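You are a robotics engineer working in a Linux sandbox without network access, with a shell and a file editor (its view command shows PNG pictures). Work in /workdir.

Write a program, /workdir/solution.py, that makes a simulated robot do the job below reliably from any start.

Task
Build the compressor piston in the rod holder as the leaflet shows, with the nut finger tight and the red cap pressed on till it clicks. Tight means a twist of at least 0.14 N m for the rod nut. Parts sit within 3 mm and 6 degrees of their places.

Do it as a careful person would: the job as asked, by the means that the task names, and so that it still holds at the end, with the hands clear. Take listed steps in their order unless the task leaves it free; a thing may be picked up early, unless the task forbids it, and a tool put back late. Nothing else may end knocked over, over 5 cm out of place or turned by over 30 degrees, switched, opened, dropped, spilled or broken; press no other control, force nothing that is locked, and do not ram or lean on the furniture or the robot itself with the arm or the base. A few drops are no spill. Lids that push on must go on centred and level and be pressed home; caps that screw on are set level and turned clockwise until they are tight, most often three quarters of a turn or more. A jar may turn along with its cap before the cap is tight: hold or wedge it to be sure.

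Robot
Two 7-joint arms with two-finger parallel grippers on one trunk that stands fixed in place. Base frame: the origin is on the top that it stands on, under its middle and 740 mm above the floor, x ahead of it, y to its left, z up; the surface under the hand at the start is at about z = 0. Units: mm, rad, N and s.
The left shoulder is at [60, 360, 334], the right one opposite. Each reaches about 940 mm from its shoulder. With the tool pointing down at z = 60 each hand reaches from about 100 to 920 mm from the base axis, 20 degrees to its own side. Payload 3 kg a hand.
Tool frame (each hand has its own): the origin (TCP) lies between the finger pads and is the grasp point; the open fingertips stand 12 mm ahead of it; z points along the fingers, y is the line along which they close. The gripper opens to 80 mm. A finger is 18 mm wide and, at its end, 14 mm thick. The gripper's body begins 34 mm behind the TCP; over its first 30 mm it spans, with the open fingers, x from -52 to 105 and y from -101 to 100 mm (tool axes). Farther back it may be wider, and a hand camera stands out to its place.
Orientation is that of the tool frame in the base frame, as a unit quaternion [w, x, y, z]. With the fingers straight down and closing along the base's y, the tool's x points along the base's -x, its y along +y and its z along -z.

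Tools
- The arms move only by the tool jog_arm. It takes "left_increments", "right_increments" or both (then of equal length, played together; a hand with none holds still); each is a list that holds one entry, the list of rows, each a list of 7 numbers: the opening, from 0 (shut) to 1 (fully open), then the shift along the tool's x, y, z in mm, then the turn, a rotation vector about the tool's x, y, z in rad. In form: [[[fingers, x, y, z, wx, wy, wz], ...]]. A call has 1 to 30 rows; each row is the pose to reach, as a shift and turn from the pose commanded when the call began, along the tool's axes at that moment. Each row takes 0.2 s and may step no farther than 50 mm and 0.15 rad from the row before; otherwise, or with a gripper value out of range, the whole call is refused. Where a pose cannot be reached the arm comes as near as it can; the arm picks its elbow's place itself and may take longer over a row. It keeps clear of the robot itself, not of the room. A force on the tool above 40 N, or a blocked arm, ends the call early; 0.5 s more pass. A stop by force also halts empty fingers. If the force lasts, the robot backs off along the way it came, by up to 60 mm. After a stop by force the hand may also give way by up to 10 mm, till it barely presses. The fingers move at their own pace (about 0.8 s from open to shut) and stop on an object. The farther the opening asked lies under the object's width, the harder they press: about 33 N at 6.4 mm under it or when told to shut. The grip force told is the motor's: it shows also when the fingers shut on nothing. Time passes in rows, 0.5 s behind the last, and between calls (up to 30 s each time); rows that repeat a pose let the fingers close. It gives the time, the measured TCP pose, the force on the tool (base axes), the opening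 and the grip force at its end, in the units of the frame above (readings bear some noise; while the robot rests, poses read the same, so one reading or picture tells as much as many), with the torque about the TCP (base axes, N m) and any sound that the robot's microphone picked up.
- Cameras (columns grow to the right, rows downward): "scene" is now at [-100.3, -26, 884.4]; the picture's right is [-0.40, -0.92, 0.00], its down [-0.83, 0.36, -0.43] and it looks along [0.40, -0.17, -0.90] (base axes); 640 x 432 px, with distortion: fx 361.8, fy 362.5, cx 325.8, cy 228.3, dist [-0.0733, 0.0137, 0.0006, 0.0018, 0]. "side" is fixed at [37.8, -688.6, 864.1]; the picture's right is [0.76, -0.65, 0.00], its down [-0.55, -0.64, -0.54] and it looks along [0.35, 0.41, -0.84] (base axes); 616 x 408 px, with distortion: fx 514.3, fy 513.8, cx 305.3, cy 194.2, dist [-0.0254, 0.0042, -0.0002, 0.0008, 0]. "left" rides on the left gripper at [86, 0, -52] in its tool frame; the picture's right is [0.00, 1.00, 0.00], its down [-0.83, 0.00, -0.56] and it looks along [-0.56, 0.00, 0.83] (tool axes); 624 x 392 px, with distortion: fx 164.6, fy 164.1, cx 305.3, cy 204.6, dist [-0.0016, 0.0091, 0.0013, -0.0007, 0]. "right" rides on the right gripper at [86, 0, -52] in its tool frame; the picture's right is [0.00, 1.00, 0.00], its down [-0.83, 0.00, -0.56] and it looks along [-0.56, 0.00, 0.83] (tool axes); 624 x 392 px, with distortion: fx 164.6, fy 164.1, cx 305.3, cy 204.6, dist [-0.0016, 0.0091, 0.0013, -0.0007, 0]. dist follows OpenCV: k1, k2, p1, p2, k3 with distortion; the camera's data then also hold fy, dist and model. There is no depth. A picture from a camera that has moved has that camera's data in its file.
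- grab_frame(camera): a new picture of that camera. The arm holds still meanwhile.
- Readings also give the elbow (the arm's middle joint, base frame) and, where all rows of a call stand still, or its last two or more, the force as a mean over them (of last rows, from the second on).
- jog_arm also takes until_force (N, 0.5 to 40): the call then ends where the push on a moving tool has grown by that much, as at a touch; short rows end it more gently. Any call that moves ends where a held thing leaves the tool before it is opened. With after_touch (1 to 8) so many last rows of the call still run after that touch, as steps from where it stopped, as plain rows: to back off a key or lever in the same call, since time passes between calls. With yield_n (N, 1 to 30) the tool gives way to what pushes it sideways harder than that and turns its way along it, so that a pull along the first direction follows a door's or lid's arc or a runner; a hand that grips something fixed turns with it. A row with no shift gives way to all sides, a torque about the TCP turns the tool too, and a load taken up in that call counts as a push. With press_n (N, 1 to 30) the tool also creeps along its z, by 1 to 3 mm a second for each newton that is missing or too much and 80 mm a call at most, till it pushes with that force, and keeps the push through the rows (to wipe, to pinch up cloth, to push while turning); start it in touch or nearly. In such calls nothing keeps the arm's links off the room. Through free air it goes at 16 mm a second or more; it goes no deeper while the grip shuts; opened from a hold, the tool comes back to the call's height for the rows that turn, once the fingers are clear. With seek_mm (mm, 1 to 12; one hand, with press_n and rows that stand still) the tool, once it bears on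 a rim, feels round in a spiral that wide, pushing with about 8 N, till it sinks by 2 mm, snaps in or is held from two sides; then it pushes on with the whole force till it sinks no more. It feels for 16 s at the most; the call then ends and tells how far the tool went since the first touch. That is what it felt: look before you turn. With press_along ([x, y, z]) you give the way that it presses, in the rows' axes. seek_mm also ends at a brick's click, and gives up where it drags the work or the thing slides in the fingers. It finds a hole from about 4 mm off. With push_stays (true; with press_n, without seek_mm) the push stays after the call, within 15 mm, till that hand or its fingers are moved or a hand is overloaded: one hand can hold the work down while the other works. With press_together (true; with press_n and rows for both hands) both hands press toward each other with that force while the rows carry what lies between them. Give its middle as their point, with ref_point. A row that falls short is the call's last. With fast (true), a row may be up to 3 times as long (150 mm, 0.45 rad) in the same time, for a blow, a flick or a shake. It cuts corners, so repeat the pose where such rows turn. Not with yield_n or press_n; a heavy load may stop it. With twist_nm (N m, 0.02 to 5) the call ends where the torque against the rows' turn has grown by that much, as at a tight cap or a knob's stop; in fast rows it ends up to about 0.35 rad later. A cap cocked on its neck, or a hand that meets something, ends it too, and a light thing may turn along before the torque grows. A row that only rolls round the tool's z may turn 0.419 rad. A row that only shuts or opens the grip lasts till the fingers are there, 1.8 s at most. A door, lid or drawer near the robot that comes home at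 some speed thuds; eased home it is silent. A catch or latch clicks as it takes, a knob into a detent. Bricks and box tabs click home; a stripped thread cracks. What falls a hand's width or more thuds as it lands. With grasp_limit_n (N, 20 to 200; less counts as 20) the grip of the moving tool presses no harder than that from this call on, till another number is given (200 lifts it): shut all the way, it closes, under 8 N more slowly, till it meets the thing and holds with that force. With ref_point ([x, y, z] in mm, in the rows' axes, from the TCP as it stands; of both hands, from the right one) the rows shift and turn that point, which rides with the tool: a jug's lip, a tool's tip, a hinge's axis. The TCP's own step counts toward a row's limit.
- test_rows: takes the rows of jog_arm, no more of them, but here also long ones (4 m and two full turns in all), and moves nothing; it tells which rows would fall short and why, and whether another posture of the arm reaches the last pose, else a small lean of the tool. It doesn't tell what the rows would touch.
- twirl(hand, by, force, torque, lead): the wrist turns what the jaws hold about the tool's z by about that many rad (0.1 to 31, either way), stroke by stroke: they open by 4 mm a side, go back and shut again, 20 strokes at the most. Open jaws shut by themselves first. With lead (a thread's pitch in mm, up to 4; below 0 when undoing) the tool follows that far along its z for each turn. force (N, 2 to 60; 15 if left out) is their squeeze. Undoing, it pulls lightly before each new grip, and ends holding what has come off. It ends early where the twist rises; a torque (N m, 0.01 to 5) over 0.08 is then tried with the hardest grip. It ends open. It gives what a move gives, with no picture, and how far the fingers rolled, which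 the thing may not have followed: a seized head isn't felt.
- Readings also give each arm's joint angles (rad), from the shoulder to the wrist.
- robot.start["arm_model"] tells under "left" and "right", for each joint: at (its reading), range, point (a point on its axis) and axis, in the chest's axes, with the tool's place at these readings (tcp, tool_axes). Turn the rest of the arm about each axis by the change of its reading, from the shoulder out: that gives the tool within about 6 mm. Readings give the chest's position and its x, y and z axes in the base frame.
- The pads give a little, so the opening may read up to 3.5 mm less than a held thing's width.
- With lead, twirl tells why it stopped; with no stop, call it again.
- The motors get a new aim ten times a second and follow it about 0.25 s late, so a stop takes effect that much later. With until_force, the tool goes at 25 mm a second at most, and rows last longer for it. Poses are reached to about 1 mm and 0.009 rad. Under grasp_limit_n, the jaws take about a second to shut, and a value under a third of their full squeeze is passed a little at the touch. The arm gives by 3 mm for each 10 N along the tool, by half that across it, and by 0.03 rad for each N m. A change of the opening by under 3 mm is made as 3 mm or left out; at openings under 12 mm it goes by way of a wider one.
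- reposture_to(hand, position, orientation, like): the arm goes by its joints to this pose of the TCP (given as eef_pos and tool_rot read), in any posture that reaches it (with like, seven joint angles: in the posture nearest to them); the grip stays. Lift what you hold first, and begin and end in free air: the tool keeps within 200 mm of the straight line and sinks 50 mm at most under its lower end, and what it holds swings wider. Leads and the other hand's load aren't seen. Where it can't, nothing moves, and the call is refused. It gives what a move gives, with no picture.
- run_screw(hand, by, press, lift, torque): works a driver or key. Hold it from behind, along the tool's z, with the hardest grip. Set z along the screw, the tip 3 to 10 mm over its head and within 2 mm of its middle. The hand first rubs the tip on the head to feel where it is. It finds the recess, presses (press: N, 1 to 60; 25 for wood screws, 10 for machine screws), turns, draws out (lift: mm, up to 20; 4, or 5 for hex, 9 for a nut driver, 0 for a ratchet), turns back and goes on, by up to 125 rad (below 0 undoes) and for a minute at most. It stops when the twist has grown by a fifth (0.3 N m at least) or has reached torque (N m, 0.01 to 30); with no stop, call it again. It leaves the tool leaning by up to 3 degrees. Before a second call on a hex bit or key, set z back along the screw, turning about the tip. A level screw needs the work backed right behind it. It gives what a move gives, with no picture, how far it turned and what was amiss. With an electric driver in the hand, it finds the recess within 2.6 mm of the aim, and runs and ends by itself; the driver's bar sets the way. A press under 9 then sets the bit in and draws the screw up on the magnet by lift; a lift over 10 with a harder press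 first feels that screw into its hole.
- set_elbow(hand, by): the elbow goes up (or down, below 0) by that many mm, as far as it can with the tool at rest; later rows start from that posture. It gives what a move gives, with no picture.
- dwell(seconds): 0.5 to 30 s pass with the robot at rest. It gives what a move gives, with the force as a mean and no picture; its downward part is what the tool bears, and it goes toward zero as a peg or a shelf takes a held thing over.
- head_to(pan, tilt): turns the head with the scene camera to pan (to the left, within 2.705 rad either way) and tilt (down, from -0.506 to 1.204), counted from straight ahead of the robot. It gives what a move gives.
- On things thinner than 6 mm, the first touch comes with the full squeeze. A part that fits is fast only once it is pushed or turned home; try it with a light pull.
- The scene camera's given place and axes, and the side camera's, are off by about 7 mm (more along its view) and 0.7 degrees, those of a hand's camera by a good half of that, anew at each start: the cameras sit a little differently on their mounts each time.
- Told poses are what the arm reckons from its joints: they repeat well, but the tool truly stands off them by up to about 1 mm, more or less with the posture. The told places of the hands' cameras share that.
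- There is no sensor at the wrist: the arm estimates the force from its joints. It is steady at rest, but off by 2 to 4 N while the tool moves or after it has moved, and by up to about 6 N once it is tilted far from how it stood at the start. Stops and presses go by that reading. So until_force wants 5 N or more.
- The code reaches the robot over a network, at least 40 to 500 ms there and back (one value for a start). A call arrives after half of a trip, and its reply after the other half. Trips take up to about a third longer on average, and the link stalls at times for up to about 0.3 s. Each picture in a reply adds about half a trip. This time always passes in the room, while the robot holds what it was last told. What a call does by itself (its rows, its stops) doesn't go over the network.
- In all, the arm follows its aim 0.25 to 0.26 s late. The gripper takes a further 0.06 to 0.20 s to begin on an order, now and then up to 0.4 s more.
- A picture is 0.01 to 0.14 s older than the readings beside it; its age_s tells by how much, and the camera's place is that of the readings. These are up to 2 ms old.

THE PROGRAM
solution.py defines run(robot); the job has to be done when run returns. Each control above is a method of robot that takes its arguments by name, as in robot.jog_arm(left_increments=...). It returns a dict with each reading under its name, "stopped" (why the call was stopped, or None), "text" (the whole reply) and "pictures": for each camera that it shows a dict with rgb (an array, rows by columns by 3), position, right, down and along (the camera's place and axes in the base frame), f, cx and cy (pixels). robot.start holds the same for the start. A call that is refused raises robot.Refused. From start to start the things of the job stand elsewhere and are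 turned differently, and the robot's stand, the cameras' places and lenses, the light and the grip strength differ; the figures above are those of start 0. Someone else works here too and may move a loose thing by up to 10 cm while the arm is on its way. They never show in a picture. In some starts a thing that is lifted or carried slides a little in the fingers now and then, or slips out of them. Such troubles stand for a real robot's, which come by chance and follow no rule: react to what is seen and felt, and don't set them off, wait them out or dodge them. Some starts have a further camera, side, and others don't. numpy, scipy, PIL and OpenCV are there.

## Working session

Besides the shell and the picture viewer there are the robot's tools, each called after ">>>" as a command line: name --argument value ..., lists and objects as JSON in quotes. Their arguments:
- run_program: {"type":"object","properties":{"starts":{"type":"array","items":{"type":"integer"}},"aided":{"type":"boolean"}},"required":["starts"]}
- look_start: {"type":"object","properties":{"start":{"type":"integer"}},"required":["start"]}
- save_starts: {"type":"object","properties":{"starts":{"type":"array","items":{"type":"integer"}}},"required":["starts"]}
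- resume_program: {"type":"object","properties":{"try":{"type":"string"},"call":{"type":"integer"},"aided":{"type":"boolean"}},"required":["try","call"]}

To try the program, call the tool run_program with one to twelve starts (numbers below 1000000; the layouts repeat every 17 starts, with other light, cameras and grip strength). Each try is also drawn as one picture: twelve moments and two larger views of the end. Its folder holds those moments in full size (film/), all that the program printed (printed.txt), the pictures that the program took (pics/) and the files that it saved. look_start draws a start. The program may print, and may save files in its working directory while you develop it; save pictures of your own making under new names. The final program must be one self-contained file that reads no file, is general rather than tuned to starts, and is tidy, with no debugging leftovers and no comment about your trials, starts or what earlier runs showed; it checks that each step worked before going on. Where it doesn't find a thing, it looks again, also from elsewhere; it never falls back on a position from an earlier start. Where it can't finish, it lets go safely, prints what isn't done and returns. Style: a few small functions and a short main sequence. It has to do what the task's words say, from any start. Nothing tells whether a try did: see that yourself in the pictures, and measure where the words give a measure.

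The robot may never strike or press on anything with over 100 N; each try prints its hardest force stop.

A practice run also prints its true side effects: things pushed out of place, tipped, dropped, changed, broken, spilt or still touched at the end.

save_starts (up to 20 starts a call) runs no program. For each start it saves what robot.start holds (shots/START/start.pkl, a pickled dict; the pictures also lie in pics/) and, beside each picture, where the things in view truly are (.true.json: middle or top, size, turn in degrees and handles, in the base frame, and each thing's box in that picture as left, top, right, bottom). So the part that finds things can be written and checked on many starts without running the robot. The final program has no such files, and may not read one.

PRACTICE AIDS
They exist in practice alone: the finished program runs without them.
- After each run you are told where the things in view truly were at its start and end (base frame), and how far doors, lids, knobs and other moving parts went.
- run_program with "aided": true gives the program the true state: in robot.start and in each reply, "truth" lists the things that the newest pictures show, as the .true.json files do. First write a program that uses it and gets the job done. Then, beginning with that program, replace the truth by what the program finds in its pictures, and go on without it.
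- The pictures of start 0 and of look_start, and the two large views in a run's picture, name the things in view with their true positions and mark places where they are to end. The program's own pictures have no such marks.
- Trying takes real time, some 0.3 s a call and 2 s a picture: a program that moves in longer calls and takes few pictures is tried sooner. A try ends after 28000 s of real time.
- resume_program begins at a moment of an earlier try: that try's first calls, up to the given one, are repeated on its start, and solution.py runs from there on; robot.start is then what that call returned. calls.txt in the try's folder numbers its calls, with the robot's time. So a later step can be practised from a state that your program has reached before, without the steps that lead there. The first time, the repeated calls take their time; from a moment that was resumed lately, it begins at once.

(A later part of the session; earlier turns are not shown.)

```bash
cd /workdir; ls; ls dev; wc -l dev/s*.py; cat dev/mk; cat dev/mkres; ls runs | tail -20
```

```text
dev
pics
runs
shots
solution.py
start0
v
base.py
cam.py
dims.py
ds.py
e1.py
e2.py
e2lib.py
e3.py
e3lib.py
fake.py
inject.py
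kin.py
lg
lib.py
log.py
lp.py
mk
mkres
old
plan.py
py
res.py
s1_geom.py
s2_vision.py
s3_motion.py
s4_job.py
shim.py
shw.py
slips.py
surv.py
t1.py
t10.py
t2.py
t3.py
t4.py
t5.py
t6.py
t7.py
t8.py
t9.py
tr.py
truths.py
why.py
x1.py
x2.py
x3.py
x4.py
   87 dev/s1_geom.py
  341 dev/s2_vision.py
  231 dev/s3_motion.py
  591 dev/s4_job.py
   39 dev/shim.py
   10 dev/shw.py
   10 dev/slips.py
    9 dev/surv.py
 1318 total
#!/bin/bash
cd /workdir; cat dev/s1_geom.py dev/s2_vision.py dev/s3_motion.py dev/s4_job.py dev/shim.py ${1:+dev/$1.py} > solution.py; python -c "import ast;ast.parse(open('solution.py').read())"; python -m pyflakes solution.py 2>/dev/null; wc -l solution.py
#!/bin/bash
# mkres RUN CALL [MORE] [PIN]
cd /workdir; dev/mk res; echo "_RUN, _CALL, _MORE, _PIN = '$1', $2, ${3:-1}, ${4:-1}" >> solution.py
032_start102
032_start104
032_start105
032_start106
032_start107
032_start108
033_start107
034_start107
035_start107
035_start108
035_start109
035_start110
036_start111
036_start112
036_start113
036_start114
037_start111
037_start112
037_start113
037_start114
```

```bash
cd /workdir; cat dev/s1_geom.py
```

```text
"""Builds the compressor piston in its rod holder, with one arm and that arm's camera.

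Lengths are mm and angles rad, in the base frame unless said otherwise. A pose is
(x, y, z, yaw, lean): the tool's place, and its wrist leaning by `lean` toward `yaw`.
Discs are held at a slant, so that the rod can pass through them and clear the hand.
"""
from collections import namedtuple
from contextlib import suppress
from copy import copy

import cv2
import numpy as np
from scipy.optimize import differential_evolution, least_squares
from scipy.spatial.transform import Rotation


class Trouble(Exception):
    """A step could not be done."""


class NoWay(Trouble):
    """The arm cannot get there."""


# ---------------------------------------------------------------- geometry

def turn(axis, angle):
    """Rotation matrices about the x, y or z axis (0, 1, 2)."""
    angle = np.asarray(angle, float)
    i, j = (axis + 1) % 3, (axis + 2) % 3
    matrix = np.zeros(angle.shape + (3, 3))
    matrix[..., axis, axis] = 1
    matrix[..., i, i] = matrix[..., j, j] = np.cos(angle)
    matrix[..., j, i], matrix[..., i, j] = np.sin(angle), -np.sin(angle)
    return matrix


def attitude(yaw, lean):
    return turn(2, yaw) @ turn(1, np.asarray(lean) + np.pi)


def wrap(angle, period=2 * np.pi):
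    return (angle + period / 2) % period - period / 2


def heading(yaw):
    return np.array([np.cos(yaw), np.sin(yaw)])


def gap(one, other):
    """How far apart two places are, seen from above."""
    return np.linalg.norm(one[:2] - other[:2])


def pose_at(place, z, yaw, lean=0.0, point=(0, 0, 0)):
    """The pose that brings a point of the tool frame to a place and height."""
    return np.r_[np.r_[place[:2], z] - attitude(yaw, lean) @ point, yaw, lean]


def back_off(pose, distance):
    """A pose shifted toward the wrist, from which the camera sees past the fingers."""
    return pose + np.r_[distance * heading(pose[3]), 0, 0, 0]


def at_height(pose, z):
    pose = np.array(pose, float)
    pose[..., 2] = z
    return pose


# An obstacle is an upright prism on the table: a rectangle, grown by a radius.
Block = namedtuple('Block', 'x y top radius yaw half_length half_width', defaults=(0, 0, 0, 0))


def distance_to(block, points):
    local = (points - [block.x, block.y, block.top]) @ turn(2, block.yaw)
    beside = np.maximum(np.abs(local[..., :2]) - [block.half_length, block.half_width], 0)
    beside = np.maximum(np.linalg.norm(beside, axis=-1) - block.radius, 0)
    return np.hypot(beside, np.maximum(local[..., 2], 0))


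def corners_of(block):
    ways = heading((np.arange(16) + 0.5) * np.pi / 8).T
    rim = (np.sign(ways) * [block.half_length, block.half_width] + block.radius * ways) @ turn(2, block.yaw)[:2, :2].T
    return np.array([(block.x + x, block.y + y, z) for x, y in rim for z in (0, block.top)])
```

```bash
cd /workdir; cat dev/s2_vision.py
```

```text
# ---------------------------------------------------------------- the things

# A shape is a list of upright prisms, each solid or a hole. With 40 sides a prism is a cylinder.
Prism = namedtuple('Prism', 'bottom top length width sides x solid', defaults=(4, 0, True))


def disc(bottom, top, diameter, x=0, solid=True):
    return Prism(bottom, top, diameter, diameter, 40, x, solid)


def plate(flange, height, step, holes=False):
    bores = [disc(0, height, size, x, False) for size, x in ((12.8, 0), (7.2, -17), (7.2, 17))]
    return [disc(0, flange, 54), disc(flange, height, step), *bores[:3 if holes else 1]]


SHAPES = {
    'holder': [Prism(0, 8.5, 109, 60), Prism(8.5, 44, 60, 52), Prism(42, 44, 20.5, 15.6, solid=False),
               Prism(10, 42, 16.5, 11.6, solid=False)],
    'rack': [Prism(0, 9.5, 164, 63.5, x=52.3), disc(9.5, 36, 32), disc(9.5, 36, 17, solid=False),
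             disc(9.5, 17, 13.7, 50), disc(9.5, 17, 13.7, 80), disc(9.5, 18, 17, 112)],
    'rod': [Prism(0, 35, 16, 11), disc(35, 63, 16), disc(63, 70, 30), disc(70, 185, 12)],
    'bottom plate': plate(8, 20, 46),
    'ring carrier': plate(5, 13.5, 42),
    'band carrier': plate(5, 17, 46, True),
    'top plate': plate(10, 10, 54, True)[:1] + plate(10, 10, 54, True)[2:],
    'rider band': [disc(0, 12, 56), disc(0, 12, 47, solid=False)],
    'scraper ring': [disc(0, 8, 56), disc(0, 8, 43.5, solid=False)],
    'sealing ring': [disc(0, 8, 56), disc(0, 8, 43.5, solid=False)],
    'dowel pin': [disc(0.8, 20.4, 5.8)],
    'washer': [disc(0, 4, 23.5), disc(0, 4, 13, solid=False)],
    'nut': [Prism(0, 12, 19, 19, 6), disc(0, 12, 12, solid=False)],
    'cap': [disc(0, 12.3, 19), disc(12.3, 14, 16.5), disc(0, 9, 12, solid=False)],
}
SYMMETRY = {'band carrier': np.pi, 'top plate': np.pi, 'nut': np.pi / 3}  # parts whose yaw matters
ONE_WAY_UP = ('rod', 'bottom plate', 'ring carrier', 'band carrier', 'cap')


def height_of(kind):
    return max(p.top for p in SHAPES[kind])


def size_of(kind):
    return max(height_of(kind), SHAPES[kind][0].length)


def assembly(members):
    """One shape from parts given as kind, x and z; what comes later in the list fills the holes of what came before."""
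    return [p._replace(x=p.x + x, bottom=p.bottom + z, top=p.top + z) for kind, x, z in members for p in SHAPES[kind]]


def is_inside(shape, points):
    filled = np.zeros(points.shape[:-1], bool)
    for p in shape:
        flat = (points[..., :2] - [p.x, 0]) / [p.length / 2, p.width / 2]
        reach = (flat @ heading(np.arange(p.sides) * 2 * np.pi / p.sides)).max(-1)
        within = (reach < (0.99 if p.solid else 1.01)) & (points[..., 2] > p.bottom) & (points[..., 2] < p.top)
        filled = filled | within if p.solid else filled & ~within
    return filled


def visible_edges(shape, eye):
    """Short pieces of the edges and outlines that can be seen from a point, in the shape's own frame."""
    pieces = []
    for p in shape:
        angles = (np.arange(p.sides + 1) - 0.5) * 2 * np.pi / p.sides
        rim = [p.x, 0] + heading(angles).T / np.cos(np.pi / p.sides) * [p.length / 2, p.width / 2]
        levels = (p.bottom, p.top) if p.solid or p.bottom == 0 else (p.top,)
        lines = [(np.r_[a, z], np.r_[b, z]) for z in levels for a, b in zip(rim, rim[1:])]
        if p.sides == 40 and p.length < 28:
            lines = lines[::2 if p.length > 9 else 4]
        if p.solid:
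            bearings = np.angle((rim - eye[:2]) @ [1, 1j] / (([p.x, 0] - eye[:2]) @ [1, 1j]))
            lines += [(np.r_[c, p.bottom], np.r_[c, p.top]) for c in rim[[bearings.argmin(), bearings.argmax()]]]
        for a, b in lines:
            ends = np.linspace(a, b, int(np.linalg.norm(b - a) / 5) + 2)
            pieces += zip(ends, ends[1:])
    pieces = np.array(pieces)
    middles = pieces.mean(1, keepdims=True)
    rays = (eye - middles) / np.linalg.norm(eye - middles, axis=-1, keepdims=True)
    return pieces[~is_inside(shape, middles + rays * np.geomspace(0.6, 150, 24)[:, None]).any(1)]


def placed(points, where):
    """Points of a shape that is at `where`: its foot's x, y and z, its yaw, and its pitch toward that yaw."""
    return points @ (turn(2, where[3]) @ turn(1, where[4])).T + where[:3]


def resting(kind, place, yaw, pitch):
    """Where a part is whose middle is over a place and whose lowest point is on the table."""
    lowest = min(z * np.cos(pitch) - p.length / 2 * abs(np.sin(pitch)) for p in SHAPES[kind] for z in p[:2])
    return np.r_[place[:2] - heading(yaw) * np.sin(pitch) * height_of(kind) / 2, -lowest, yaw, pitch]


# ---------------------------------------------------------------- seeing

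def sample(image, pixels):
    """An image's values at pixels given as column + i row; zero outside it."""
    flat = pixels.reshape(len(pixels), -1)
    values = cv2.remap(image, flat.real.astype(np.float32), flat.imag.astype(np.float32), cv2.INTER_LINEAR)
    return values.reshape(pixels.shape + image.shape[2:])


def ramp(values, low, high):
    return np.clip((values - low) / (high - low), 0, 1)


def colour_masks(colours):
    """How well each pixel matches the bare table, the fixtures and each kind of part."""
    light, warm, green = np.moveaxis(colours, -1, 0).astype(np.float32)
    usual = cv2.medianBlur(np.uint8(np.clip(128 + 100 * light, 0, 255)), 71) / np.float32(100) - 1.28
    light = light - np.clip(usual, -0.35, 0.25)
    bare = 1 - ramp(np.linalg.norm([light / 0.35, warm / 0.25, green / 0.15], axis=0), 0.45, 1)
    grey = (1 - bare) * ramp(warm, 0.6, 0.45) * ramp(np.abs(green), 0.1, 0.06)
    yellow = ramp(warm, 0.3, 0.55) * ramp(green, 0.02, 0.08)
    return dict.fromkeys(SHAPES, grey) | {
        'bare': bare, 'grey': grey, 'rod': grey * ramp(warm, 0.03, 0.2), 'nut': yellow, 'scraper ring': yellow,
        'holder': ramp(green, 0.06, 0.14) * ramp(warm, 0.45, 0.3),
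        'cream': ramp(light, 0, 0.2) * ramp(warm, 0.12, 0.22) * ramp(warm, 0.75, 0.6),
        'cap': ramp(green, -0.12, -0.22),
        'rider band': ramp(warm, 0.2, 0.35) * ramp(green, 0.03, -0.02) * ramp(light, 0.2, 0),
        'sealing ring': ramp(light, -0.15, -0.4) * ramp(warm, 0.3, 0.2)}


class Picture:
    def __init__(self, data, mount):
        """`mount` is the camera's shift and turn from where it is told to be; it may be refined later."""
        self.data, self.mount = data, mount
        self.origin = np.array(data['position'], float)
        self.axes = np.array([data['right'], data['down'], data['along']], float)
        rgb = cv2.GaussianBlur(data['rgb'].astype(np.float32), (0, 0), 0.6)
        slopes = cv2.Scharr(rgb, -1, 1, 0, scale=1 / 32) + 1j * cv2.Scharr(rgb, -1, 0, 1, scale=1 / 32)
        edges = (slopes ** 2).sum(-1)
        edges /= cv2.dilate(np.abs(edges), np.ones((3, 3))) + 15
        self.edges = np.dstack([edges.real, edges.imag])
        colours = np.log(rgb + 8) @ np.float32([[1 / 3, 1, -0.5], [1 / 3, 0, 1], [1 / 3, -1, -0.5]])
        table = colours[..., 1] < np.percentile(colours[..., 1], 40)
        self.colours = colours - np.median(colours[table], 0)  # light, warm and green, compared with the table
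        self.clear = np.ones(rgb.shape[:2], np.float32)

    def seen_from(self, pose):
        """The same picture in a level frame that stands at the tool and shares its yaw."""
        other = copy(self)
        other.origin, other.axes = (self.origin - pose[:3]) @ turn(2, pose[3]), self.axes @ turn(2, pose[3])
        return other

    def only(self, kind):
        """The same picture with only those edges that border on this part's colour."""
        other = copy(self)
        other.edges = self.edges * cv2.dilate(colour_masks(self.colours)[kind], np.ones((5, 5)))[..., None]
        return other

    def past(self, bodies):
        """An image that is one where the table can be seen past the fingers and these bodies, given by their corners."""
        clear = self.clear.copy()
        for corners in bodies:
            pixels = self.project(corners)
            cv2.fillConvexPoly(clear, cv2.convexHull(np.int32(np.c_[pixels.real, pixels.imag])), 0)
        return cv2.erode(clear, np.ones((5, 5)))[..., None].repeat(3, -1)

    def project(self, points, mount=None):
        mount = self.mount if mount is None else mount
        seen = ((points - self.origin) @ self.axes.T - mount[:3]) @ Rotation.from_rotvec(mount[3:]).as_matrix()
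        spot = (seen[..., 0] + 1j * seen[..., 1]) / np.maximum(seen[..., 2], 1)
        k1, k2, p1, p2, k3 = self.data.get('dist', np.zeros(5))
        r2, skew = np.minimum(np.abs(spot) ** 2, 6), p2 + 1j * p1
        spot = spot * (1 + r2 * (k1 + r2 * (k2 + r2 * k3))) + 2 * r2 * skew + spot ** 2 * np.conj(skew)
        column = self.data['cx'] + self.data['f'] * spot.real
        return column + 1j * (self.data['cy'] + self.data.get('fy', self.data['f']) * spot.imag)

    def edges_of(self, shape, where):
        return visible_edges(shape, (self.origin - where[:3]) @ turn(2, where[3]) @ turn(1, where[4]))

    def match(self, pieces, span):
        """Slide these edges by up to `span` pixels to where the picture shows them, then each one on its own.

        Gives the pixels found, the directions across them, their strengths, and the strengths before the own slides.
        """
        ends = self.project(pieces)
        spots, across = ends.mean(1)[:, None], 1j * np.exp(1j * np.angle(np.diff(ends)))

        def strength(pixels):
            return (sample(self.edges, pixels) @ [1, 1j] * np.conj(across) ** 2).real

        steps = np.arange(-span, span + 1)
        shifts = (steps + 1j * steps[:, None]).ravel()
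        spots = spots + shifts[strength(spots + shifts).sum(0).argmax()]
        profile = strength(spots + across * np.arange(-2, 3))
        peak = (profile[:, 1:4] * [0.8, 1, 0.8]).argmax(1)
        before, top, after = (profile[np.arange(len(peak)), peak + k] for k in range(3))
        offset = peak - 1 + np.clip((after - before) / np.maximum(4 * top - 2 * before - 2 * after, 0.01), -1, 1)
        return spots[:, 0] + across[:, 0] * offset, across[:, 0], np.clip(top, 0, 1), profile[:, 2]


Fit = namedtuple('Fit', 'where share score')


def judge(pictures, shape, where, span=0):
    """How well the pictures show a shape there: the share of its edges seen, and those seen less those missed."""
    seen = np.concatenate([p.match(placed(p.edges_of(shape, where), where), span)[3] for p in pictures]).clip(0, 1)
    return Fit(where, seen.mean(), (seen - 0.3).sum())


def fit(pictures, shape, guess, spread, span, mount_spread=np.zeros(6)):
    """Move a shape from a guess till its edges lie on those in the pictures; may also refine the camera's mount."""
    mount = pictures[0].mount
    start, spread = np.r_[guess, mount], np.r_[spread, mount_spread]
    scale, steps = np.diag(spread)[spread > 0], np.zeros((spread > 0).sum())
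    where = start[:5]
    for slide in (span, min(span, 2), 0, 0):
        edges = [p.edges_of(shape, where) for p in pictures]
        found = [p.match(placed(e, where), slide) for p, e in zip(pictures, edges)]

        def misfit(steps):
            state = start + steps @ scale
            errors = [((p.project(placed(e.mean(1), state), state[5:]) - spots) / across).real * strength / 0.4
                      for p, e, (spots, across, strength, _) in zip(pictures, edges, found)]
            return np.concatenate(errors + [steps])

        steps = least_squares(misfit, steps, loss='soft_l1', xtol=1e-3).x
        where, mount[:] = np.split(start + steps @ scale, [5])
    return judge(pictures, shape, where)


def locate(pictures, kind, guess, span):
    """Fit a level part near a guess, whatever its yaw."""
    shape, spread = SHAPES[kind], [10, 10, 0, 0.2 * (kind in SYMMETRY), 0]
    best = fit(pictures, shape, guess, spread, span)
    if kind in SYMMETRY:
        turned = [judge(pictures, shape, best.where + [0, 0, 0, a, 0]) for a in np.arange(0, SYMMETRY[kind], 0.13)]
        best = fit(pictures, shape, max(turned, key=lambda f: f.score).where, spread, 1)
    return best


def locate_rod(pictures, place):
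    """Fit the rod near a place, however it may have fallen; it is so shiny that its silhouette tells more than its edges."""
    stations = [(z, 8 if z < 63 else 6) for z in range(3, 185, 7)] + [(66.5, 15)] * 3
    points = np.array([[[(0, side * (radius + out), z - 92) for side in (-1, 1)] for z, radius in stations]
                       + [[(0, 0, side * (92 + out)) for side in (-1, 1)]] * 2 for out in (-2.5, 3.5)])
    masks = [np.dstack([m['rod'], m['rod'] * (1 - m['cream'])]) for m in (colour_masks(p.colours) for p in pictures)]

    def misfit(states):
        spots = np.einsum('nij,abcj->nabci', turn(2, states[3]) @ turn(1, states[4]), points) + states[:3].T[:, None, None, None]
        seen = np.mean([sample(mask, picture.project(spots)) for picture, mask in zip(pictures, masks)], 0)
        sunk = np.maximum(92 * np.abs(np.cos(states[4])) - states[2], 0)
        return (seen[:, 1] - seen[:, 0]).max(-2).min(-1).mean(-1) + sunk / 100

    def best(middle, spread):
        return differential_evolution(misfit, np.c_[middle - spread, middle + spread], popsize=40, maxiter=120, tol=0.002, seed=0,
                                      polish=False, vectorized=True, updating='deferred')

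    rough = [best(np.r_[place, 45, yaw, np.pi / 2], np.r_[70, 70, 35, 0.4, 0.85]) for yaw in np.arange(8) * np.pi / 4]
    rough.sort(key=lambda result: result.fun)
    result = min((best(result.x, np.r_[20, 20, 8, 0.08, 0.15]) for result in rough[:2]), key=lambda result: result.fun)
    return Fit(np.r_[placed(np.array([0, 0, -92]), result.x), result.x[3:]], -result.fun, -result.fun)


def locate_stray(pictures, kind, place):
    """Fit a part near a place, however it may have come to rest; level stances are the likelier ones."""
    if kind == 'rod':
        return locate_rod(pictures, place)
    pictures, shape, fits = [picture.only(kind) for picture in pictures], SHAPES[kind], []
    span = 10 + int(size_of(kind) / 5)
    for step in range(11 if kind in ONE_WAY_UP else 6):
        pitch, level = step * np.pi / 10, step % 5 == 0
        guesses = [resting(kind, place, yaw, pitch) for yaw in np.arange(0, 2 * np.pi, 0.3)]
        guess = max(guesses, key=lambda where: judge(pictures[:2], shape, where, span).score)
        found = fit(pictures, shape, guess, [20, 20, 8, 0.3, 0.2 * (not level)], span)
        if level or abs(wrap(found.where[4], np.pi)) > 0.13:
            fits.append((found.score * (1 + 0.1 * level), found))
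    where = max(fits, key=lambda pair: pair[0])[1].where
    on_table = resting(kind, place, *where[3:])[2]
    where[2] = on_table if where[2] < on_table + 3.5 else where[2]
    return fit(pictures, shape, where, [3, 3, 0, 0.05, 0], 2)


class Plan:
    """The table from above, blended from several pictures, in cells of 2 mm; what the bodies hide is left out."""

    def __init__(self, pictures, middle, bodies=()):
        self.grid = np.stack(np.meshgrid(np.arange(0, 680, 2), middle + np.arange(-620, 620, 2), 6, indexing='ij'), -1)[:, :, 0]
        total, weights = 0, 1e-9
        for picture in pictures:
            pixels = picture.project(self.grid)
            weight = sample(picture.past(bodies), pixels)
            weight /= 1 + (np.linalg.norm(self.grid[..., :2] - picture.origin[:2], axis=-1, keepdims=True) / 100) ** 4
            total, weights = total + weight * sample(picture.colours, pixels), weights + weight
        self.colours = total / weights
        self.masks = colour_masks(self.colours)

    def score(self, mask, inside, outside):
        """For each cell, how well the mask fills one footprint round it and bare table another."""
        filled, bare = (cv2.filter2D(self.masks[name], -1, np.float32(kernel / kernel.sum()), borderType=cv2.BORDER_CONSTANT)
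                        for name, kernel in ((mask, inside), ('bare', outside)))
        return filled * bare

    def peaks(self, score, least):
        peaks = (score == cv2.dilate(score, np.ones((17, 17)))) & (score > least)
        return [self.grid[i, j, :2] for i, j in np.argwhere(peaks)[np.argsort(-score[peaks])]]

    def rounds(self, mask, hole, radius):
        """The places of all round things of this colour and size, best first."""
        r = np.hypot(*np.mgrid[-50:51:2, -50:51:2])
        return self.peaks(self.score(mask, (r >= hole) & (r <= radius), (r < hole - 8) * 3 | (np.abs(r - radius - 10) < 5)), 0.7)

    def changes(self, earlier, kind):
        """The places at which something of this part's colour has turned up since an earlier plan, best first."""
        near = np.ones((3, 3))
        beyond = np.maximum(self.colours - cv2.dilate(earlier.colours, near), cv2.erode(earlier.colours, near) - self.colours)
        changed = ramp((beyond / [0.35, 0.25, 0.15]).max(-1), 0.25, 0.7) * self.masks[kind]
        return self.peaks(cv2.GaussianBlur(changed, (0, 0), min(size_of(kind) / 5, 16)), 0.03)

    def oblong(self, mask, length, width, yaws, open_behind=False):
        """The best place and yaw for a rectangle of this colour, and its score."""
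        reach, best = int(length / 4 + 20), (0, None)
        cells = np.moveaxis(np.mgrid[-reach:reach + 1, -reach:reach + 1], 0, -1) * 2.0
        for yaw in yaws:
            along, across = np.moveaxis(cells @ turn(2, yaw)[:2, :2], -1, 0)
            beyond = np.maximum(np.abs(along) - length / 2, np.abs(across) - width / 2)
            score = self.score(mask, beyond < 0, (beyond > 2) & (beyond < 16) & (across < (0 if open_behind else width)))
            if score.max() > best[0]:
                best = score.max(), np.r_[self.grid.reshape(-1, 3)[score.argmax(), :2], 0, yaw, 0]
        return best


def plate_face(pictures, place):
    """Whether a plate has dowel holes, how light it is, and its place and yaw."""
    angles = np.arange(36) * np.pi / 18
    circle = np.c_[heading(angles).T, np.zeros(36)]
    middles = np.r_[place, 14] + np.c_[np.mgrid[-13:14, -13:14].reshape(2, -1).T, np.zeros(27 * 27)]
    holes, lights = [], []
    for picture in pictures:
        pixels = picture.project(np.r_[place, 14] + 45 * circle)
        if sample(np.ones_like(picture.colours), pixels).min() == 1:
            bore = middles[sample(picture.colours, picture.project(middles[:, None] + 4 * circle))[..., 0].mean(1).argmin()]
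            light = sample(picture.colours, picture.project(bore + 17 * circle))[:, 0]
            holes.append(np.median(light) - np.maximum(light[:18], light[18:]))
            lights.append(np.median(light))
    holes = np.max(holes + [np.zeros(18)], 0)
    return holes.max() > 0.16, np.mean(lights or [1]), np.r_[place, 0, angles[holes.argmax()], 0]
```

```bash
cd /workdir; cat dev/s3_motion.py
```

```text
# ---------------------------------------------------------------- the arm

SHOULDERS = {'left': np.array([60.0, 360, 334]), 'right': np.array([60.0, -360, 334])}
SIGNS = {'left': np.array([-1, 1, -1, 1, -1, 1, -1]), 'right': np.ones(7)}
LINKS = np.array([(0, 0, 0), (0, 0, 0), (0, 0, 316), (82.5, 0, 0), (-82.5, 0, 384), (0, 0, 0), (-88, 0, 207)])
LOWEST = np.array([-2.862, -1.727, -2.862, 0.45, -2.862, -0.575, -3.647])
HIGHEST = np.array([2.862, 1.727, 2.862, 3.036, 2.862, 3.124, 2.076])
HOME = np.array([0.2, -0.35, 0, 2.2, 0, 1.3, -0.2])
BALLS = np.array(  # the right arm as spheres: link, x, y, z, radius; the left one is its mirror image
    [(0, 0, 0, -290, 80), (0, 0, 0, -200, 65), (0, 0, -20, -130, 60), (0, 0, -60, -60, 58), (0, 0, -65, 0, 62),
     (1, 0, 65, 0, 62), (1, 0, 55, 70, 58), (1, 0, 0, 140, 60), (2, 0, 0, -100, 60), (2, 40, 35, -45, 58),
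     (2, 82.5, 55, 0, 58), (3, 0, -55, 0, 58), (3, -45, -35, 50, 58), (3, -82.5, 0, 110, 60), (4, 0, 0, -220, 60),
     (4, 0, 45, -160, 45), (4, 0, 80, -110, 36), (4, 0, 85, -60, 36), (4, 0, 75, 0, 54), (5, 0, 0, 0, 54),
     (5, -45, 0, 0, 50), (5, -88, 0, -35, 48), (5, -88, 0, 25, 47), (6, 0, 0, -140, 46), (6, -42, -42, -140, 30),
     (6, -42, 42, -140, 30), (6, 0, 0, -105, 34), (6, -40, 0, -66, 21), (6, 92, 0, -64, 21)]
    + [(6, x, y, z, r) for y in range(-81, 82, 27) for x, z, r in ((0, -56, 26), (-14, -92, 24), (14, -92, 24))])
MAST = np.c_[np.linspace((10, 0, 0), (-100, 0, 885), 12), np.full(12, 60)]
WALL = Block(1000, 0, 450, 0, 0, 300, 2000)
CARRY = 255  # height of the tool from which a held part clears the rod


def frames(side, joints):
    """Origin and axes of each link; the last is the tool."""
    joints = joints * SIGNS[side]
    origin, axes, found = SHOULDERS[side], np.eye(3), []
    for k, link in enumerate(LINKS):
        origin = origin + axes @ link
        axes = axes @ turn(1 if k % 2 else 2, joints[..., k])
        found.append((origin, axes))
    return found


def spheres(side, joints, balls):
    links, mirror = frames(side, joints), [1, SIGNS[side][0], 1]
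    return np.stack([links[int(b[0])][0] + links[int(b[0])][1] @ (b[1:4] * mirror) for b in balls], -2)


def follow(side, joints, paths):
    """The joint angles with which the arm follows each path, and by how much it falls short."""
    joints, trail, short = np.tile(joints, (len(paths), 1)), [], 0
    for poses in np.swapaxes(paths, 0, 1):
        for _ in range(2):
            links = frames(side, joints)
            tool, axes = links[-1]
            twist = Rotation.from_matrix(attitude(poses[:, 3], poses[:, 4]) @ axes.transpose(0, 2, 1)).as_rotvec()
            error = np.c_[(poses[:, :3] - tool) / 300, twist]
            pivots = [a[:, :, 1 if k % 2 else 2] * SIGNS[side][k] for k, (_, a) in enumerate(links)]
            jacobian = np.stack([np.c_[np.cross(a, tool - o) / 300, a] for a, (o, _) in zip(pivots, links)], -1)
            weights = np.linalg.solve(jacobian @ jacobian.transpose(0, 2, 1) + 1e-4 * np.eye(6), error[..., None])
            joints = joints + np.clip((weights * jacobian).sum(1), -0.5, 0.5)
        trail.append(joints)
        short = np.maximum(short, np.linalg.norm(error, axis=1))
    return np.stack(trail, 1), short


class Arm:
    def __init__(self, robot, side):
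        self.robot, self.side, self.opening, self.pose = robot, side, 80.0, np.zeros(5)
        self.other, self.way_in, self.bumps, self.sounds = 'left' if side == 'right' else 'right', None, [], ''
        self.mount, self.holder = np.zeros(6), None  # its camera's true seat, and the holder's place by its reckoning
        self.read(robot.start)

    def read(self, reply, trust=1.0):
        """Take in a reply, and draw the pose believed to be commanded toward the measured one."""
        self.reply = reply
        self.position = np.array(reply[self.side + '_eef_pos'])
        self.axes = Rotation.from_quat(np.roll(reply[self.side + '_tool_rot'], -1)).as_matrix()
        self.joints = np.array(reply[self.side + '_joint angles'])
        self.width = reply[self.side + '_gripper_width']
        self.sounds += reply.get('heard') or ''
        if trust < 1:
            place, axes = self.pose[:3], attitude(*self.pose[3:])
            twist = Rotation.from_matrix(self.axes @ axes.T).as_rotvec()
            self.aim = place + trust * (self.position - place), Rotation.from_rotvec(trust * twist).as_matrix() @ axes
        else:
            yaw = self.pose[3] + wrap(np.arctan2(-self.axes[0, 1], self.axes[1, 1]) - self.pose[3])
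            lean = np.arctan2(-self.axes[:2, 2] @ heading(yaw), -self.axes[2, 2])
            self.pose, self.aim = np.r_[self.position, yaw, lean], (self.position, self.axes)

    def look(self):
        picture = Picture(self.robot.grab_frame(camera=self.side)['pictures'][self.side], self.mount)
        rows, columns = np.ogrid[:len(picture.clear), :picture.clear.shape[1]]
        rows, columns = rows - picture.data['cy'], columns - picture.data['cx']
        picture.clear[(rows > 50) & (np.abs(columns) < 0.6 * rows)] = 0  # the fingers, when they are shut
        return picture

    def path(self, corners, step, swing):
        """Poses from corner to corner, on arcs round the shoulder; works on many routes at once."""
        corners, shoulder = np.array(corners, float), SHOULDERS[self.side][:2]
        x, y = np.moveaxis(corners[..., :2] - shoulder, -1, 0)
        corners[..., 0], corners[..., 1] = np.hypot(x, y), np.unwrap(np.arctan2(y, x))
        legs = []
        for a, b in zip(np.moveaxis(corners, -2, 0), np.moveaxis(corners, -2, 0)[1:]):
            change = np.moveaxis(b - a, -1, 0)
            length = np.linalg.norm([change[0], change[1] * np.maximum(a, b)[..., 0], change[2]], axis=0)
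            count = int(max(length.max() / step, np.hypot(*change[3:]).max() / swing)) + 1
            legs.append(np.linspace(a, b, count + 1, axis=-2)[..., 1:, :])
        poses = np.concatenate(legs, -2)
        poses[..., :2] = shoulder + poses[..., :1] * np.moveaxis(heading(poses[..., 1]), 0, -1)
        return poses

    def rows(self, poses):
        place, axes = self.aim
        turns = Rotation.from_matrix(axes.T @ attitude(poses[:, 3], poses[:, 4])).as_rotvec()
        rows = np.c_[np.full(len(poses), self.opening / 80), (poses[:, :3] - place) @ axes, turns]
        return {self.side + '_increments': [rows.tolist()]}

    def move(self, *corners, step=40, **options):
        """Go through these poses; tell why the arm stopped before the last, or None."""
        poses = self.path([self.pose, *corners], step, 0.125)
        poses = np.r_[poses, poses[-1:]]
        for part in np.array_split(poses, len(poses) // 24 + 1):
            reply = self.robot.jog_arm(**self.rows(part), **options)
            self.pose = part[-1]
            short = np.linalg.norm(reply[self.side + '_eef_pos'] - self.pose[:3]) > 8
            if reply['stopped'] or short:
                self.read(reply)
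                return reply['stopped'] or 'it fell short'
            self.read(reply, 0.3)
        return None

    def go(self, *corners, watch=False, **options):
        """Go through these poses or fail; with `watch`, later routes shun the pose at which the arm meets something."""
        stop = self.move(*corners, **options)
        if stop and watch and 'left the tool' not in stop:
            self.bumps.append(self.pose)
        if stop:
            raise Trouble('the arm stopped: ' + stop)

    def grip(self, opening):
        self.opening = opening
        self.move(self.pose)

    def rise(self, z=CARRY, step=40):
        if self.pose[2] < z - 1:
            self.go(at_height(self.pose, z), step=step)

    def touch_down(self, pose, near, depth, force=8):
        """Go down through a pose till the tool bears, slowest from `near` over it; tell how high over it that was."""
        heights = np.r_[near:near - 14:-1, near - 14:-depth:-2.5]
        self.move(*(pose + [0, 0, z, 0, 0] for z in heights[heights > -depth]), step=6, until_force=force)
        return self.position[2] - pose[2]

    def strain(self, routes, blocks):
        """How near each route comes to the joints' limits, the robot and the room; infinite if it is barred."""
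        paths = self.path(routes, 70, 0.25)
        joints, short = follow(self.side, self.joints, paths)
        slack = np.minimum(joints - LOWEST, HIGHEST - joints).min(-1)
        cost = np.full(len(routes), np.inf)
        able = (short < 0.08) & (slack.min(1) > 0.02)
        for bump in self.bumps:
            able &= np.hypot(np.linalg.norm(paths[..., :3] - bump[:3], axis=-1), 80 * wrap(paths[..., 3] - bump[3])).min(1) > 45
        if not able.any():
            return cost
        joints, slack = joints[able], slack[able]
        fingers = [(6, x, side * (self.opening / 2 + 7), z, 8) for side in (-1, 1) for x in (-4, 4) for z in (6, -15)]
        balls = np.r_[BALLS, fingers]
        centres, radii = spheres(self.side, joints, balls), balls[:, 4]
        padded = radii + 8 * (balls[:, 0] < 6)  # the arm's links are less well known than the hand
        room = np.min([(distance_to(block, centres[:, :, 8:]) - padded[8:]).min((1, 2)) for block in blocks], 0)
        others = np.c_[spheres(self.other, np.array(self.reply[self.other + '_joint angles']), BALLS), BALLS[:, 4] + 20]
        fixed = np.r_[MAST, others[:12]]
        gaps = [(np.linalg.norm(centres[:, :, 8:] - b[:3], axis=-1) - radii[8:] - b[3]).min((1, 2)) for b in fixed]
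        gaps += [(np.linalg.norm(centres[:, :, 18:] - centres[:, :, k:k + 1], axis=-1) - radii[18:] - radii[k]).min((1, 2))
                 for k in range(8)]
        robot = np.min(gaps + [centres[:, :, 8:21, 2].min((1, 2)) - 100], 0)
        lack = np.maximum(0, [2 - room / 12, 1 - robot / 50, 1 - slack.min(1) / 0.4, 1 - slack[:, -1] / 0.7])
        travel = np.abs(np.diff(joints, axis=1)).sum((1, 2)) + 2 * np.abs(joints[:, -1, 2])
        cost[able] = np.where((room > 3) & (robot > 10), (lack ** 2).sum(0) + 0.03 * travel, np.inf)
        return cost

    def reaches(self, route):
        poses = self.path(route, 70, 0.25)
        poses = poses[np.unique(np.linspace(0, len(poses) - 1, 30).round().astype(int))]
        return 'every row is in reach' in self.robot.test_rows(**self.rows(poses))['text']

    def go_home(self):
        """Unwind the arm, high over the table."""
        outward = self.pose[:2] - SHOULDERS[self.side][:2]
        inward = outward * min(0, 560 / np.linalg.norm(outward) - 1)
        self.move(at_height(self.pose, max(self.pose[2], 400)) + np.r_[inward, 0, 0, 0])
        place, axes = frames(self.side, HOME)[-1]
        orientation = np.roll(Rotation.from_matrix(axes).as_quat(), 1)
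        with suppress(self.robot.Refused):
            self.read(self.robot.reposture_to(hand=self.side, position=place.tolist(), orientation=orientation.tolist(),
                                              like=HOME.tolist()))

    def choose(self, routes, blocks, penalties=0.0, limit=np.inf):
        """The best of these routes from where the tool is; None if all are barred."""
        routes = np.array([[self.pose, *route] for route in routes])
        cost = self.strain(routes, blocks) + penalties
        return next((routes[k, 1:] for k in np.argsort(cost)[:6] if cost[k] < limit and self.reaches(routes[k])), None)

    def crossings(self, route):
        """The ways over the table to a route's start: turning left or right; low, high, or coming in from outside."""
        swing = wrap(route[0, 3] - self.pose[3])
        outward = route[0, :2] - SHOULDERS[self.side][:2]
        for way in (swing, swing - np.copysign(2 * np.pi, swing)):
            goals = route + [0, 0, 0, self.pose[3] + way - route[0, 3], 0]
            for z, out in ((CARRY, 0), (CARRY + 100, 0), (CARRY, 140)):
                ends = np.array([self.pose, goals[0] + np.r_[outward * out / np.linalg.norm(outward), 0, 0, 0]])
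                yield [*at_height(ends, np.maximum(ends[:, 2], z)), *goals]

    def leave(self):
        """Go up to the carrying height, the way that the tool came down."""
        way_in, self.way_in = self.way_in, None
        if way_in is not None and self.pose[2] < 95:
            self.go(at_height(self.pose, max(self.pose[2], way_in[2, 2])), np.r_[way_in[1, :3], self.pose[3:]])
        self.rise()

    def approach(self, choices, blocks, penalties=0.0):
        """Cross over to the first pose of the best of these routes, and return that route."""
        self.leave()
        penalties = np.repeat(penalties + np.zeros(len(choices)), 6)
        for limit in (3, np.inf):
            route = self.choose([way for c in np.array(choices) for way in self.crossings(c)], blocks, penalties, limit)
            if route is not None:
                self.way_in = route
                self.go(*route[:3], watch=True)
                return route[2:]
            if limit < np.inf:
                self.go_home()
        raise NoWay('the hand finds no way there')

    def park(self, blocks):
        """Swing out of the way of the other arm."""
        shoulder = SHOULDERS[self.side][:2]
        outward = np.sign(shoulder[1])
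        self.approach([[pose_at(shoulder + 440 * heading(outward), 430, outward * yaw)] for yaw in (0, 0.8, 1.6)], blocks)
```

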